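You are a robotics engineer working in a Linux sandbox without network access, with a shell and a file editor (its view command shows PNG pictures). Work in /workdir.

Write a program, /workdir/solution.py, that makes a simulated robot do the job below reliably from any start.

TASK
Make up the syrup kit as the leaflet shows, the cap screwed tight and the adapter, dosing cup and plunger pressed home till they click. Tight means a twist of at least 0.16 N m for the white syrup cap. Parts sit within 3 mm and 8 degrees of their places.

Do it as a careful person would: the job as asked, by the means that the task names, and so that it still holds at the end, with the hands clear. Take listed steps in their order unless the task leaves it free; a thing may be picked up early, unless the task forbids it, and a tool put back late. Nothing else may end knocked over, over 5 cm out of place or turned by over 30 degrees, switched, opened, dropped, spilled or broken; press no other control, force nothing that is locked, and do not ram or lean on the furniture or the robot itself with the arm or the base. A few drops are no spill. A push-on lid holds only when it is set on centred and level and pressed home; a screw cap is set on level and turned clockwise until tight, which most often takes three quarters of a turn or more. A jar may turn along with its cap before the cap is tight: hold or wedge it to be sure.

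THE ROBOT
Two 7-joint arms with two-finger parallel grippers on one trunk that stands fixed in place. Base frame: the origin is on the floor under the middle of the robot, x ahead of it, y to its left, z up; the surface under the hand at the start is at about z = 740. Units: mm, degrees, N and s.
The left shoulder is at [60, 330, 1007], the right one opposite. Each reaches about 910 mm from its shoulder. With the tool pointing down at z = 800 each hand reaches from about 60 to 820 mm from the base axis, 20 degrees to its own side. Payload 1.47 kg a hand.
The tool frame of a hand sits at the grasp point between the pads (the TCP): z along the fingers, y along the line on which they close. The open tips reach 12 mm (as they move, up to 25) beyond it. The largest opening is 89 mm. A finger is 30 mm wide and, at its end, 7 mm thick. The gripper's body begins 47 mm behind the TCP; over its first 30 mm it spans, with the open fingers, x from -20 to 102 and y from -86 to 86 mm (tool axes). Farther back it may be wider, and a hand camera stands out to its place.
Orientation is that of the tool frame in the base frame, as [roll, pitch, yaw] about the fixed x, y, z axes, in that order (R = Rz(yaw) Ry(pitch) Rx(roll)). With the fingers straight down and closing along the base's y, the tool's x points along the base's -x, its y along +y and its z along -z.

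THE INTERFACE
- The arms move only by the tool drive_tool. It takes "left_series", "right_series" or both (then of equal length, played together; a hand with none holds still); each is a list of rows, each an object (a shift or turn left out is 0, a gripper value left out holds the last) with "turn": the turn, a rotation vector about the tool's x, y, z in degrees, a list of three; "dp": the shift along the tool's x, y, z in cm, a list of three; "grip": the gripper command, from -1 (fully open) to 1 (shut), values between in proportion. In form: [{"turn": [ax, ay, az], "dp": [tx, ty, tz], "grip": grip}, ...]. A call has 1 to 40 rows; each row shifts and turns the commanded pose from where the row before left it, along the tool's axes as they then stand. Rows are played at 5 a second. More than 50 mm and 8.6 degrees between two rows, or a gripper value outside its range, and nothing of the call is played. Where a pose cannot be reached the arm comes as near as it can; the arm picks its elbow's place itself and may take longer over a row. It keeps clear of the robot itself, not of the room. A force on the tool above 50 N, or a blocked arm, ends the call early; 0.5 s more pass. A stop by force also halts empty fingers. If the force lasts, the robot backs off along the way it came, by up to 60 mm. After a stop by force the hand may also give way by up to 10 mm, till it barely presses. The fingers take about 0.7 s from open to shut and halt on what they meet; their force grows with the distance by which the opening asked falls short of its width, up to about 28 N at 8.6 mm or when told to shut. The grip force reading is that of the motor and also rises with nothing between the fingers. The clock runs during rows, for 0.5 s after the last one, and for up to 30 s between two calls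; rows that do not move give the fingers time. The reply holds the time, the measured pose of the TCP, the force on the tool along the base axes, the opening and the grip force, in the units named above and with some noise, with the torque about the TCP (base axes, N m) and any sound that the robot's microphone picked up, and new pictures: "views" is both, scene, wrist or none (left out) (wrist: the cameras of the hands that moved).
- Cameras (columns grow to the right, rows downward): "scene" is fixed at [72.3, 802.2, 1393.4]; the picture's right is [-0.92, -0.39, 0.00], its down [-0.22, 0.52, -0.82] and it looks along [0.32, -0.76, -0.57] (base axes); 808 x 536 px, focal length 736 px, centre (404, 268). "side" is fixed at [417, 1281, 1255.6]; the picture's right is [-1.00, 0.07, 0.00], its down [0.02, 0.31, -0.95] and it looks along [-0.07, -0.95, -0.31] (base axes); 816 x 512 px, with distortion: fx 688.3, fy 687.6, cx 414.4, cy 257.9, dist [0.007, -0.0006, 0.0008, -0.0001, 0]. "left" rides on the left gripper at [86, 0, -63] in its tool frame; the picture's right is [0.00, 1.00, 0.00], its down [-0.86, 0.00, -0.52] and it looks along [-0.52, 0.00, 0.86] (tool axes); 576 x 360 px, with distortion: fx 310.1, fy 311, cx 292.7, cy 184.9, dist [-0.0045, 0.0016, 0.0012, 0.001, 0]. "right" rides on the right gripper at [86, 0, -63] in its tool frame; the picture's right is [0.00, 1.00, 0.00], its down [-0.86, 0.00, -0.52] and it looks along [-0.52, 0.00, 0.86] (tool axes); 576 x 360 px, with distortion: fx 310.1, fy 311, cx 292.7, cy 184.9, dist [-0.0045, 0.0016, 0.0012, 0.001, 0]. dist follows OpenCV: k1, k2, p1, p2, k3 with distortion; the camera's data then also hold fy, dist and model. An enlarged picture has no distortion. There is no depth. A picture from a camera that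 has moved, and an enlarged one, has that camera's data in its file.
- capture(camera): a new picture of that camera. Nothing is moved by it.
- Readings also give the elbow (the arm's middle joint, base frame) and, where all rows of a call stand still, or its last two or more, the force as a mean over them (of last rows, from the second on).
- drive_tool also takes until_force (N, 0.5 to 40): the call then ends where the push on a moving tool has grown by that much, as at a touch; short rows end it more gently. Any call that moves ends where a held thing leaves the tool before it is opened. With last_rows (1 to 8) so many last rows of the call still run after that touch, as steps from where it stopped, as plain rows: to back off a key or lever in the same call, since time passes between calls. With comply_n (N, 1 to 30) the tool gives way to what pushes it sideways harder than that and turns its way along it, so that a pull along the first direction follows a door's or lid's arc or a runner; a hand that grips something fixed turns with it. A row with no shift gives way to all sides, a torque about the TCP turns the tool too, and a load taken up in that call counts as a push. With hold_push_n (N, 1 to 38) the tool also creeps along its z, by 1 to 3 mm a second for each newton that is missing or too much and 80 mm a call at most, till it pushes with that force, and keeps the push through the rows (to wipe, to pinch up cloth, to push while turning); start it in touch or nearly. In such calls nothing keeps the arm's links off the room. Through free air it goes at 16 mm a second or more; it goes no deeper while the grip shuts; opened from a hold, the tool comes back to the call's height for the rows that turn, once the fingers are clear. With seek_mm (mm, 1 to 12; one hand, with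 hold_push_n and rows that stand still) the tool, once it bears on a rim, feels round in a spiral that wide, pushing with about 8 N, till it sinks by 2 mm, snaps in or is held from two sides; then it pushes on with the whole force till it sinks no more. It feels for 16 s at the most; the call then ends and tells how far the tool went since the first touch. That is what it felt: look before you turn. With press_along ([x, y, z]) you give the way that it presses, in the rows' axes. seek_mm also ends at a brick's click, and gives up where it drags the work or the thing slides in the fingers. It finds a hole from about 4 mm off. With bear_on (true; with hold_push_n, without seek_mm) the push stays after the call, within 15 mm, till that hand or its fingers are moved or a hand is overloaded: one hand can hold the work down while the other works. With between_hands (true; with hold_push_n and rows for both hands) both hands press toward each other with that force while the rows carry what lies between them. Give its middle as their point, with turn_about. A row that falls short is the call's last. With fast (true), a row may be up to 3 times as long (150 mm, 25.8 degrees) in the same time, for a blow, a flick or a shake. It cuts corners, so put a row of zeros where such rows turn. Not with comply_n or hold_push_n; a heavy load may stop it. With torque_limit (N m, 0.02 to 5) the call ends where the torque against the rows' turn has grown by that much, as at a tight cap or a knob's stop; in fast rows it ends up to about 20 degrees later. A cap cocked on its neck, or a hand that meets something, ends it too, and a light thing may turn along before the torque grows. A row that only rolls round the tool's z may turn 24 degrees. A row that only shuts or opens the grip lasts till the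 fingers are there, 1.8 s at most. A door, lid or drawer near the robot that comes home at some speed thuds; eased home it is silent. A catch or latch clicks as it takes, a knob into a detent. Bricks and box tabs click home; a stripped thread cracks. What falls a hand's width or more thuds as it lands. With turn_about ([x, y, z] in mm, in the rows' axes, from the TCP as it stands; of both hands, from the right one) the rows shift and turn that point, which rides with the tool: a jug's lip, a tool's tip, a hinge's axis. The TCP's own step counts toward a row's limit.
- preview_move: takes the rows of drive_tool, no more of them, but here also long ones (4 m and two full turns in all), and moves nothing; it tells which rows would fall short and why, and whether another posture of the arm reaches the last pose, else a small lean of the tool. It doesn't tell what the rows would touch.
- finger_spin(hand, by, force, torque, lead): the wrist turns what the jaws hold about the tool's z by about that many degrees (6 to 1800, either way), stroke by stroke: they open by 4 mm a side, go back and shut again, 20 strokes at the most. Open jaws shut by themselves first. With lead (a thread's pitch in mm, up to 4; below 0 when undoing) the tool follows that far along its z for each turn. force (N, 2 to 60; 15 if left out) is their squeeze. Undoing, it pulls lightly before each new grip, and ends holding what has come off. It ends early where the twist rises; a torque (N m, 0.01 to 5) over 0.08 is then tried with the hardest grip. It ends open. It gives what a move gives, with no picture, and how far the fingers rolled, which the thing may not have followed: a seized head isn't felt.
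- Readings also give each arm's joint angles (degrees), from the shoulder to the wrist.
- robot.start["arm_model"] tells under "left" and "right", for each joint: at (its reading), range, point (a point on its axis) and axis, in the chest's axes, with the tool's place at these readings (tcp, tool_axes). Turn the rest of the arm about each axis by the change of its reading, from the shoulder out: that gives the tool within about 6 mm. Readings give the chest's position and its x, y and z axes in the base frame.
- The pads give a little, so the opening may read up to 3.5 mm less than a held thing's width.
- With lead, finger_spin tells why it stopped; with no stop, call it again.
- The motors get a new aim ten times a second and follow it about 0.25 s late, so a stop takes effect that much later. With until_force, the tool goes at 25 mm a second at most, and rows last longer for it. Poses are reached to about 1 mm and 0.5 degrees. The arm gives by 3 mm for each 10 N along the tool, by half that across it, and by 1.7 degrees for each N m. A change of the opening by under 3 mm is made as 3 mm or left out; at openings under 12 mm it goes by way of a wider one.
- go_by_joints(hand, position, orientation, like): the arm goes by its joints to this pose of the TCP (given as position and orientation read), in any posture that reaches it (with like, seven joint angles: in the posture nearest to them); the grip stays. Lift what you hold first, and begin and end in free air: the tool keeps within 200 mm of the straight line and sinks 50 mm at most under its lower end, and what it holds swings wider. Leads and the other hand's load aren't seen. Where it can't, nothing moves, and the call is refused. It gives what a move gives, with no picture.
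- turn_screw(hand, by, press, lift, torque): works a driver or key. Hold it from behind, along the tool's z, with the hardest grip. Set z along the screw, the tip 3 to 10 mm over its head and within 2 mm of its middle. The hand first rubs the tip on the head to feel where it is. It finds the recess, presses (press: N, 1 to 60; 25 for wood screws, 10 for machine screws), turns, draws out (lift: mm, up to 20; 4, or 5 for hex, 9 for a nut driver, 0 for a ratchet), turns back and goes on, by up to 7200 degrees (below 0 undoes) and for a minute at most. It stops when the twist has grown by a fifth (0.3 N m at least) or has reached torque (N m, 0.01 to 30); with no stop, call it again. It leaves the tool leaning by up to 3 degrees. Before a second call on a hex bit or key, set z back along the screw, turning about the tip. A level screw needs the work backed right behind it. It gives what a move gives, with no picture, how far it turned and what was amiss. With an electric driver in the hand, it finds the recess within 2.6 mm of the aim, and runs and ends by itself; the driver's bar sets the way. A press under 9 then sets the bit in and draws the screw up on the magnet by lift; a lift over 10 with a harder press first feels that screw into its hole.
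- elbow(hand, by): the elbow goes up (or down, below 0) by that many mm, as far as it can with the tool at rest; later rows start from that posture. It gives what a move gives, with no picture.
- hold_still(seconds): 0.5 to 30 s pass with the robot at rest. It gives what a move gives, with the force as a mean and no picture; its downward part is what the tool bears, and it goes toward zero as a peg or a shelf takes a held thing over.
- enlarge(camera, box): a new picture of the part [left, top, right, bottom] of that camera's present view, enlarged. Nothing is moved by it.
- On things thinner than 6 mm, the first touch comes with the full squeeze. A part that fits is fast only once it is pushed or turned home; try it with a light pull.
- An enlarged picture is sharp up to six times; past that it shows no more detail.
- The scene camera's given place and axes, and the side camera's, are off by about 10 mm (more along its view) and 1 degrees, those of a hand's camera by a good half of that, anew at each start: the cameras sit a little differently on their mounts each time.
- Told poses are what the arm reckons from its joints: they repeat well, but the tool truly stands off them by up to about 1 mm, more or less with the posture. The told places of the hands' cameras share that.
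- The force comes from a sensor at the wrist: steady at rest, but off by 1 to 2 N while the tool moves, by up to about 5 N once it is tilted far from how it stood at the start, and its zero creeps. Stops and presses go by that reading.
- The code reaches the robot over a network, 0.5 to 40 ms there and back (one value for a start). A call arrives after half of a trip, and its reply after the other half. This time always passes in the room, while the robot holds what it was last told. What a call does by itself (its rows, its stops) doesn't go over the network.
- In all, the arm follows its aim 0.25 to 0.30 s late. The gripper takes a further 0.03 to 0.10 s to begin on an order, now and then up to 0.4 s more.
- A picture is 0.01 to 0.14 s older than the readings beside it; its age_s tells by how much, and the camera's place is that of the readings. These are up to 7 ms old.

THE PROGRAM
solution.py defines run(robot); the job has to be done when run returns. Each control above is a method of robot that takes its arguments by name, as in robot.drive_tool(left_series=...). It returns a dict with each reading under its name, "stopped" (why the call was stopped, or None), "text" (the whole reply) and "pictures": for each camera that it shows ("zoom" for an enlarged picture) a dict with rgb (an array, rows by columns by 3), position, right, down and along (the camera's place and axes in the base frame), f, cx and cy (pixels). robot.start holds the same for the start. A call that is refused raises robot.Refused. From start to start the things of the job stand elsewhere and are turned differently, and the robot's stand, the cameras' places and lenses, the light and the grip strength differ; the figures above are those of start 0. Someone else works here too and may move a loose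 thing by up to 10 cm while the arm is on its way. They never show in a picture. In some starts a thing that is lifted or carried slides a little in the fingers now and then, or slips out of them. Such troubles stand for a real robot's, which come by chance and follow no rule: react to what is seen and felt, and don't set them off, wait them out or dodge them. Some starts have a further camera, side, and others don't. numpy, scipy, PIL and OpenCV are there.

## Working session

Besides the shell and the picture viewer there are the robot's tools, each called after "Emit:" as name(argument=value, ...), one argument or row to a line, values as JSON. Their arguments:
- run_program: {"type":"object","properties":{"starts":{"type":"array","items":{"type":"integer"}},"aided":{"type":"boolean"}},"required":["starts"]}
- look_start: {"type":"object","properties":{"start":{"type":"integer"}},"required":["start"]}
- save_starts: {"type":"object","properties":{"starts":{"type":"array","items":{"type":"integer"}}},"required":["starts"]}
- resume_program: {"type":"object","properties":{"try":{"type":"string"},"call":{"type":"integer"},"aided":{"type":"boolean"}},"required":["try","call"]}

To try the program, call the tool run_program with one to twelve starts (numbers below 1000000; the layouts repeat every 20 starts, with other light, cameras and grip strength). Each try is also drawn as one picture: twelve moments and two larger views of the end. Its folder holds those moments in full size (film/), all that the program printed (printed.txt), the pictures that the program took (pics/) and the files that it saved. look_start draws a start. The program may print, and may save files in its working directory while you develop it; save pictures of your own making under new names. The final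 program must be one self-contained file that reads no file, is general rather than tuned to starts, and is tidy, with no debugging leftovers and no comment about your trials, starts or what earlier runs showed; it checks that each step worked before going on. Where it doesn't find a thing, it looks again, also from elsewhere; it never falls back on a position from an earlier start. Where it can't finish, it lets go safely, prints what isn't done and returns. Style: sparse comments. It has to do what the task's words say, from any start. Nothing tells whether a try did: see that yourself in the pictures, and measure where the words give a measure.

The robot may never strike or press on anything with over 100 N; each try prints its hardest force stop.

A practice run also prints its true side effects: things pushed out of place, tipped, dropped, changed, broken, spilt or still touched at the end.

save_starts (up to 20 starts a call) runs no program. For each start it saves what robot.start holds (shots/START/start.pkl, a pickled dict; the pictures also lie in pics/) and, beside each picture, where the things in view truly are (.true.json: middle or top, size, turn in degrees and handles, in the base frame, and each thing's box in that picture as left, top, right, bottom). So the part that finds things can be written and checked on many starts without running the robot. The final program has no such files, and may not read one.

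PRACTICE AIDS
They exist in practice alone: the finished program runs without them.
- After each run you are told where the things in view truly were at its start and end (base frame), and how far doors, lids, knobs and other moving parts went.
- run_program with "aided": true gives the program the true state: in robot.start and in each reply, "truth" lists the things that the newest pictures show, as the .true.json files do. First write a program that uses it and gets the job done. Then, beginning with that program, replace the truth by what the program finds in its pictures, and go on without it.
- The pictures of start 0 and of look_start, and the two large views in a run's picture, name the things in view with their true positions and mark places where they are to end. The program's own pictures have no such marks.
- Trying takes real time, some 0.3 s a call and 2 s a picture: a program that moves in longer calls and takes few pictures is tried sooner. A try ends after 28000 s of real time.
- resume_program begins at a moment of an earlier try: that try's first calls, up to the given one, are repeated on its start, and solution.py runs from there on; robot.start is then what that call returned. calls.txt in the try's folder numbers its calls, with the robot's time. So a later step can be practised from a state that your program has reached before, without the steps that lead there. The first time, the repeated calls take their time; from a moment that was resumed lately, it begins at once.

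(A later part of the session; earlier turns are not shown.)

```bash
cd /workdir && awk '$2>=560 && $2<=665' runs/049_start510/calls.txt | tr '\n' ';' | cut -c1-3500; echo; ls runs/049_start510/pics | grep png | tail -40 | tr '\n' ' '; echo; echo; ls runs/049_start517/pics | grep png | tail -40 | tr '\n' ' '
```

```text
419 560.8 s drive_tool;420 562.1 s drive_tool;421 568.2 s drive_tool;422 569.0 s go_by_joints;423 570.1 s hold_still;424 570.1 s enlarge;425 571.3 s drive_tool;426 572.3 s hold_still;427 572.4 s enlarge;428 573.5 s drive_tool;429 574.8 s hold_still;430 574.8 s enlarge;431 577.5 s drive_tool;432 578.2 s drive_tool;433 579.0 s drive_tool;434 579.7 s drive_tool;435 581.7 s drive_tool;436 587.4 s drive_tool;437 588.3 s drive_tool;438 589.7 s drive_tool;439 590.6 s drive_tool;440 591.7 s hold_still;441 591.7 s enlarge;442 592.9 s drive_tool;443 594.0 s hold_still;444 594.0 s enlarge;445 595.2 s drive_tool;446 596.6 s drive_tool;447 597.6 s hold_still;448 597.7 s enlarge;449 598.8 s drive_tool;450 600.1 s drive_tool;451 601.1 s hold_still;452 601.1 s enlarge;453 602.1 s drive_tool;454 603.3 s drive_tool;455 604.7 s drive_tool;456 605.6 s drive_tool;457 606.9 s go_by_joints;458 608.1 s go_by_joints;459 609.4 s go_by_joints;460 610.2 s drive_tool;461 613.1 s go_by_joints;462 616.0 s go_by_joints;463 617.0 s hold_still;464 617.0 s capture;465 617.2 s enlarge;466 617.3 s enlarge;467 617.5 s enlarge;468 617.8 s enlarge;469 618.5 s enlarge;470 622.3 s go_by_joints;471 625.3 s go_by_joints;472 626.4 s hold_still;473 626.4 s capture;474 626.6 s enlarge;475 626.7 s enlarge;476 626.9 s enlarge;477 627.3 s enlarge;478 627.5 s enlarge;479 629.6 s go_by_joints;480 630.8 s go_by_joints;481 632.1 s go_by_joints;482 633.3 s drive_tool;483 636.6 s go_by_joints;484 639.8 s go_by_joints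;485 640.9 s hold_still;486 640.9 s capture;487 641.0 s enlarge;488 641.1 s enlarge;489 641.2 s enlarge;490 641.4 s enlarge;491 641.8 s enlarge;492 642.4 s enlarge;493 642.7 s enlarge;494 643.4 s enlarge;495 644.1 s enlarge;496 647.2 s go_by_joints;497 650.0 s go_by_joints;498 651.0 s hold_still;499 651.0 s capture;500 651.2 s enlarge;501 651.3 s enlarge;502 651.4 s enlarge;503 651.6 s enlarge;504 652.2 s enlarge;505 652.9 s enlarge;506 653.6 s enlarge;507 653.9 s enlarge;508 654.2 s enlarge;509 658.6 s go_by_joints;510 659.9 s drive_tool;511 661.0 s hold_still;512 661.0 s enlarge;513 662.0 s drive_tool;514 663.0 s hold_still;515 663.1 s enlarge;516 664.2 s drive_tool;

513_zoom.png 514_zoom.png 515_zoom.png 516_zoom.png 521_left.png 522_zoom.png 523_zoom.png 524_zoom.png 525_zoom.png 526_zoom.png 534_right.png 535_zoom.png 536_zoom.png 537_zoom.png 538_zoom.png 539_zoom.png 540_zoom.png 541_zoom.png 542_zoom.png 543_zoom.png 547_right.png 548_zoom.png 549_zoom.png 550_zoom.png 551_zoom.png 552_zoom.png 553_zoom.png 554_zoom.png 555_zoom.png 556_zoom.png 561_zoom.png 564_zoom.png 572_zoom.png 578_zoom.png 581_zoom.png 584_zoom.png 594_zoom.png 597_zoom.png 602_zoom.png 605_zoom.png 

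632_zoom.png 636_zoom.png 649_left.png 650_zoom.png 651_zoom.png 652_zoom.png 653_zoom.png 654_zoom.png 655_zoom.png 656_zoom.png 660_left.png 661_zoom.png 662_zoom.png 663_zoom.png 664_zoom.png 665_zoom.png 666_zoom.png 667_zoom.png 668_zoom.png 669_zoom.png 676_right.png 677_zoom.png 678_zoom.png 679_zoom.png 680_zoom.png 681_zoom.png 682_zoom.png 683_zoom.png 684_zoom.png 685_zoom.png 689_zoom.png 692_zoom.png 701_zoom.png 707_zoom.png 710_zoom.png 713_zoom.png 723_zoom.png 726_zoom.png 731_zoom.png 735_zoom.png 
```

```bash
cd /workdir && python3 - <<'E'
from PIL import Image, ImageDraw
import glob, os
def mont(run, lo, hi, out):
    fs=[f for f in sorted(glob.glob(f'runs/{run}/pics/*.png')) if lo<=int(os.path.basename(f)[:3])<=hi]
    n=len(fs); cols=6; rows=(n+cols-1)//cols
    M=Image.new('RGB',(cols*250,rows*250))
    for i,f in enumerate(fs):
        im=Image.open(f).convert('RGB'); im.thumbnail((248,248))
        ImageDraw.Draw(im).text((3,3),os.path.basename(f),fill=(255,255,0))
        M.paste(im,((i%cols)*250,(i//cols)*250))
    M.save(out); print(n)
mont('049_start510',450,513,'/tmp/m510.png')
mont('049_start517',590,652,'/tmp/m517.png')
E
```

```text
14
15
```

View /tmp/m510.png

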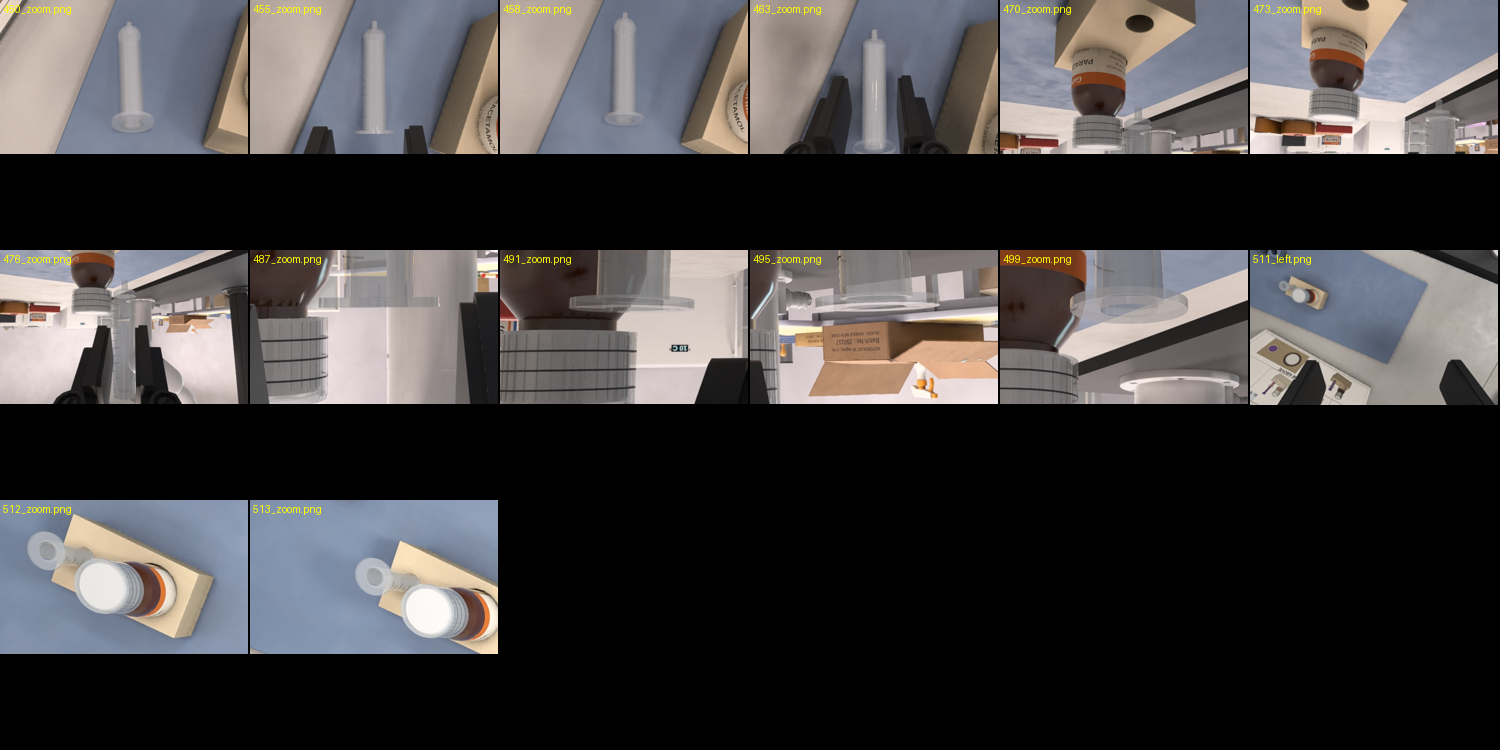

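View /tmp/m517.png

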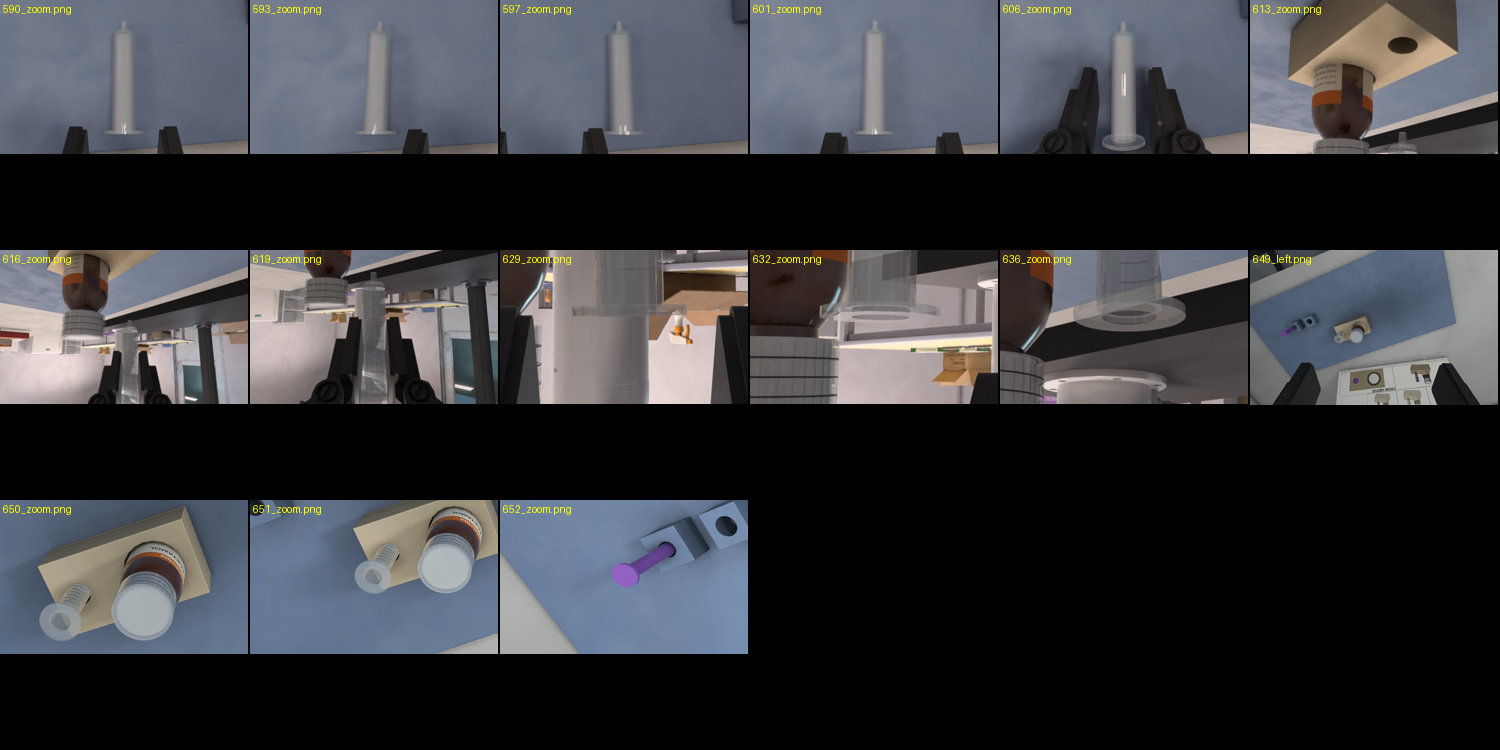

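```bash
cd /workdir && grep -n "TWIST" solution.py && python3 -m py_compile solution.py && md5sum solution.py
```

```text
16:FULL_OPENING, PADS, TWIST = 88.8, 15 * UP, 0.21
1445:        stopped = arm.play([{'turn': [0, 0, 8]}] * max(rows, 1), hold_push_n=push, torque_limit=TWIST, bear_on=True,
fd0f794e0831d5dfd0d569075f3ed531  solution.py
```

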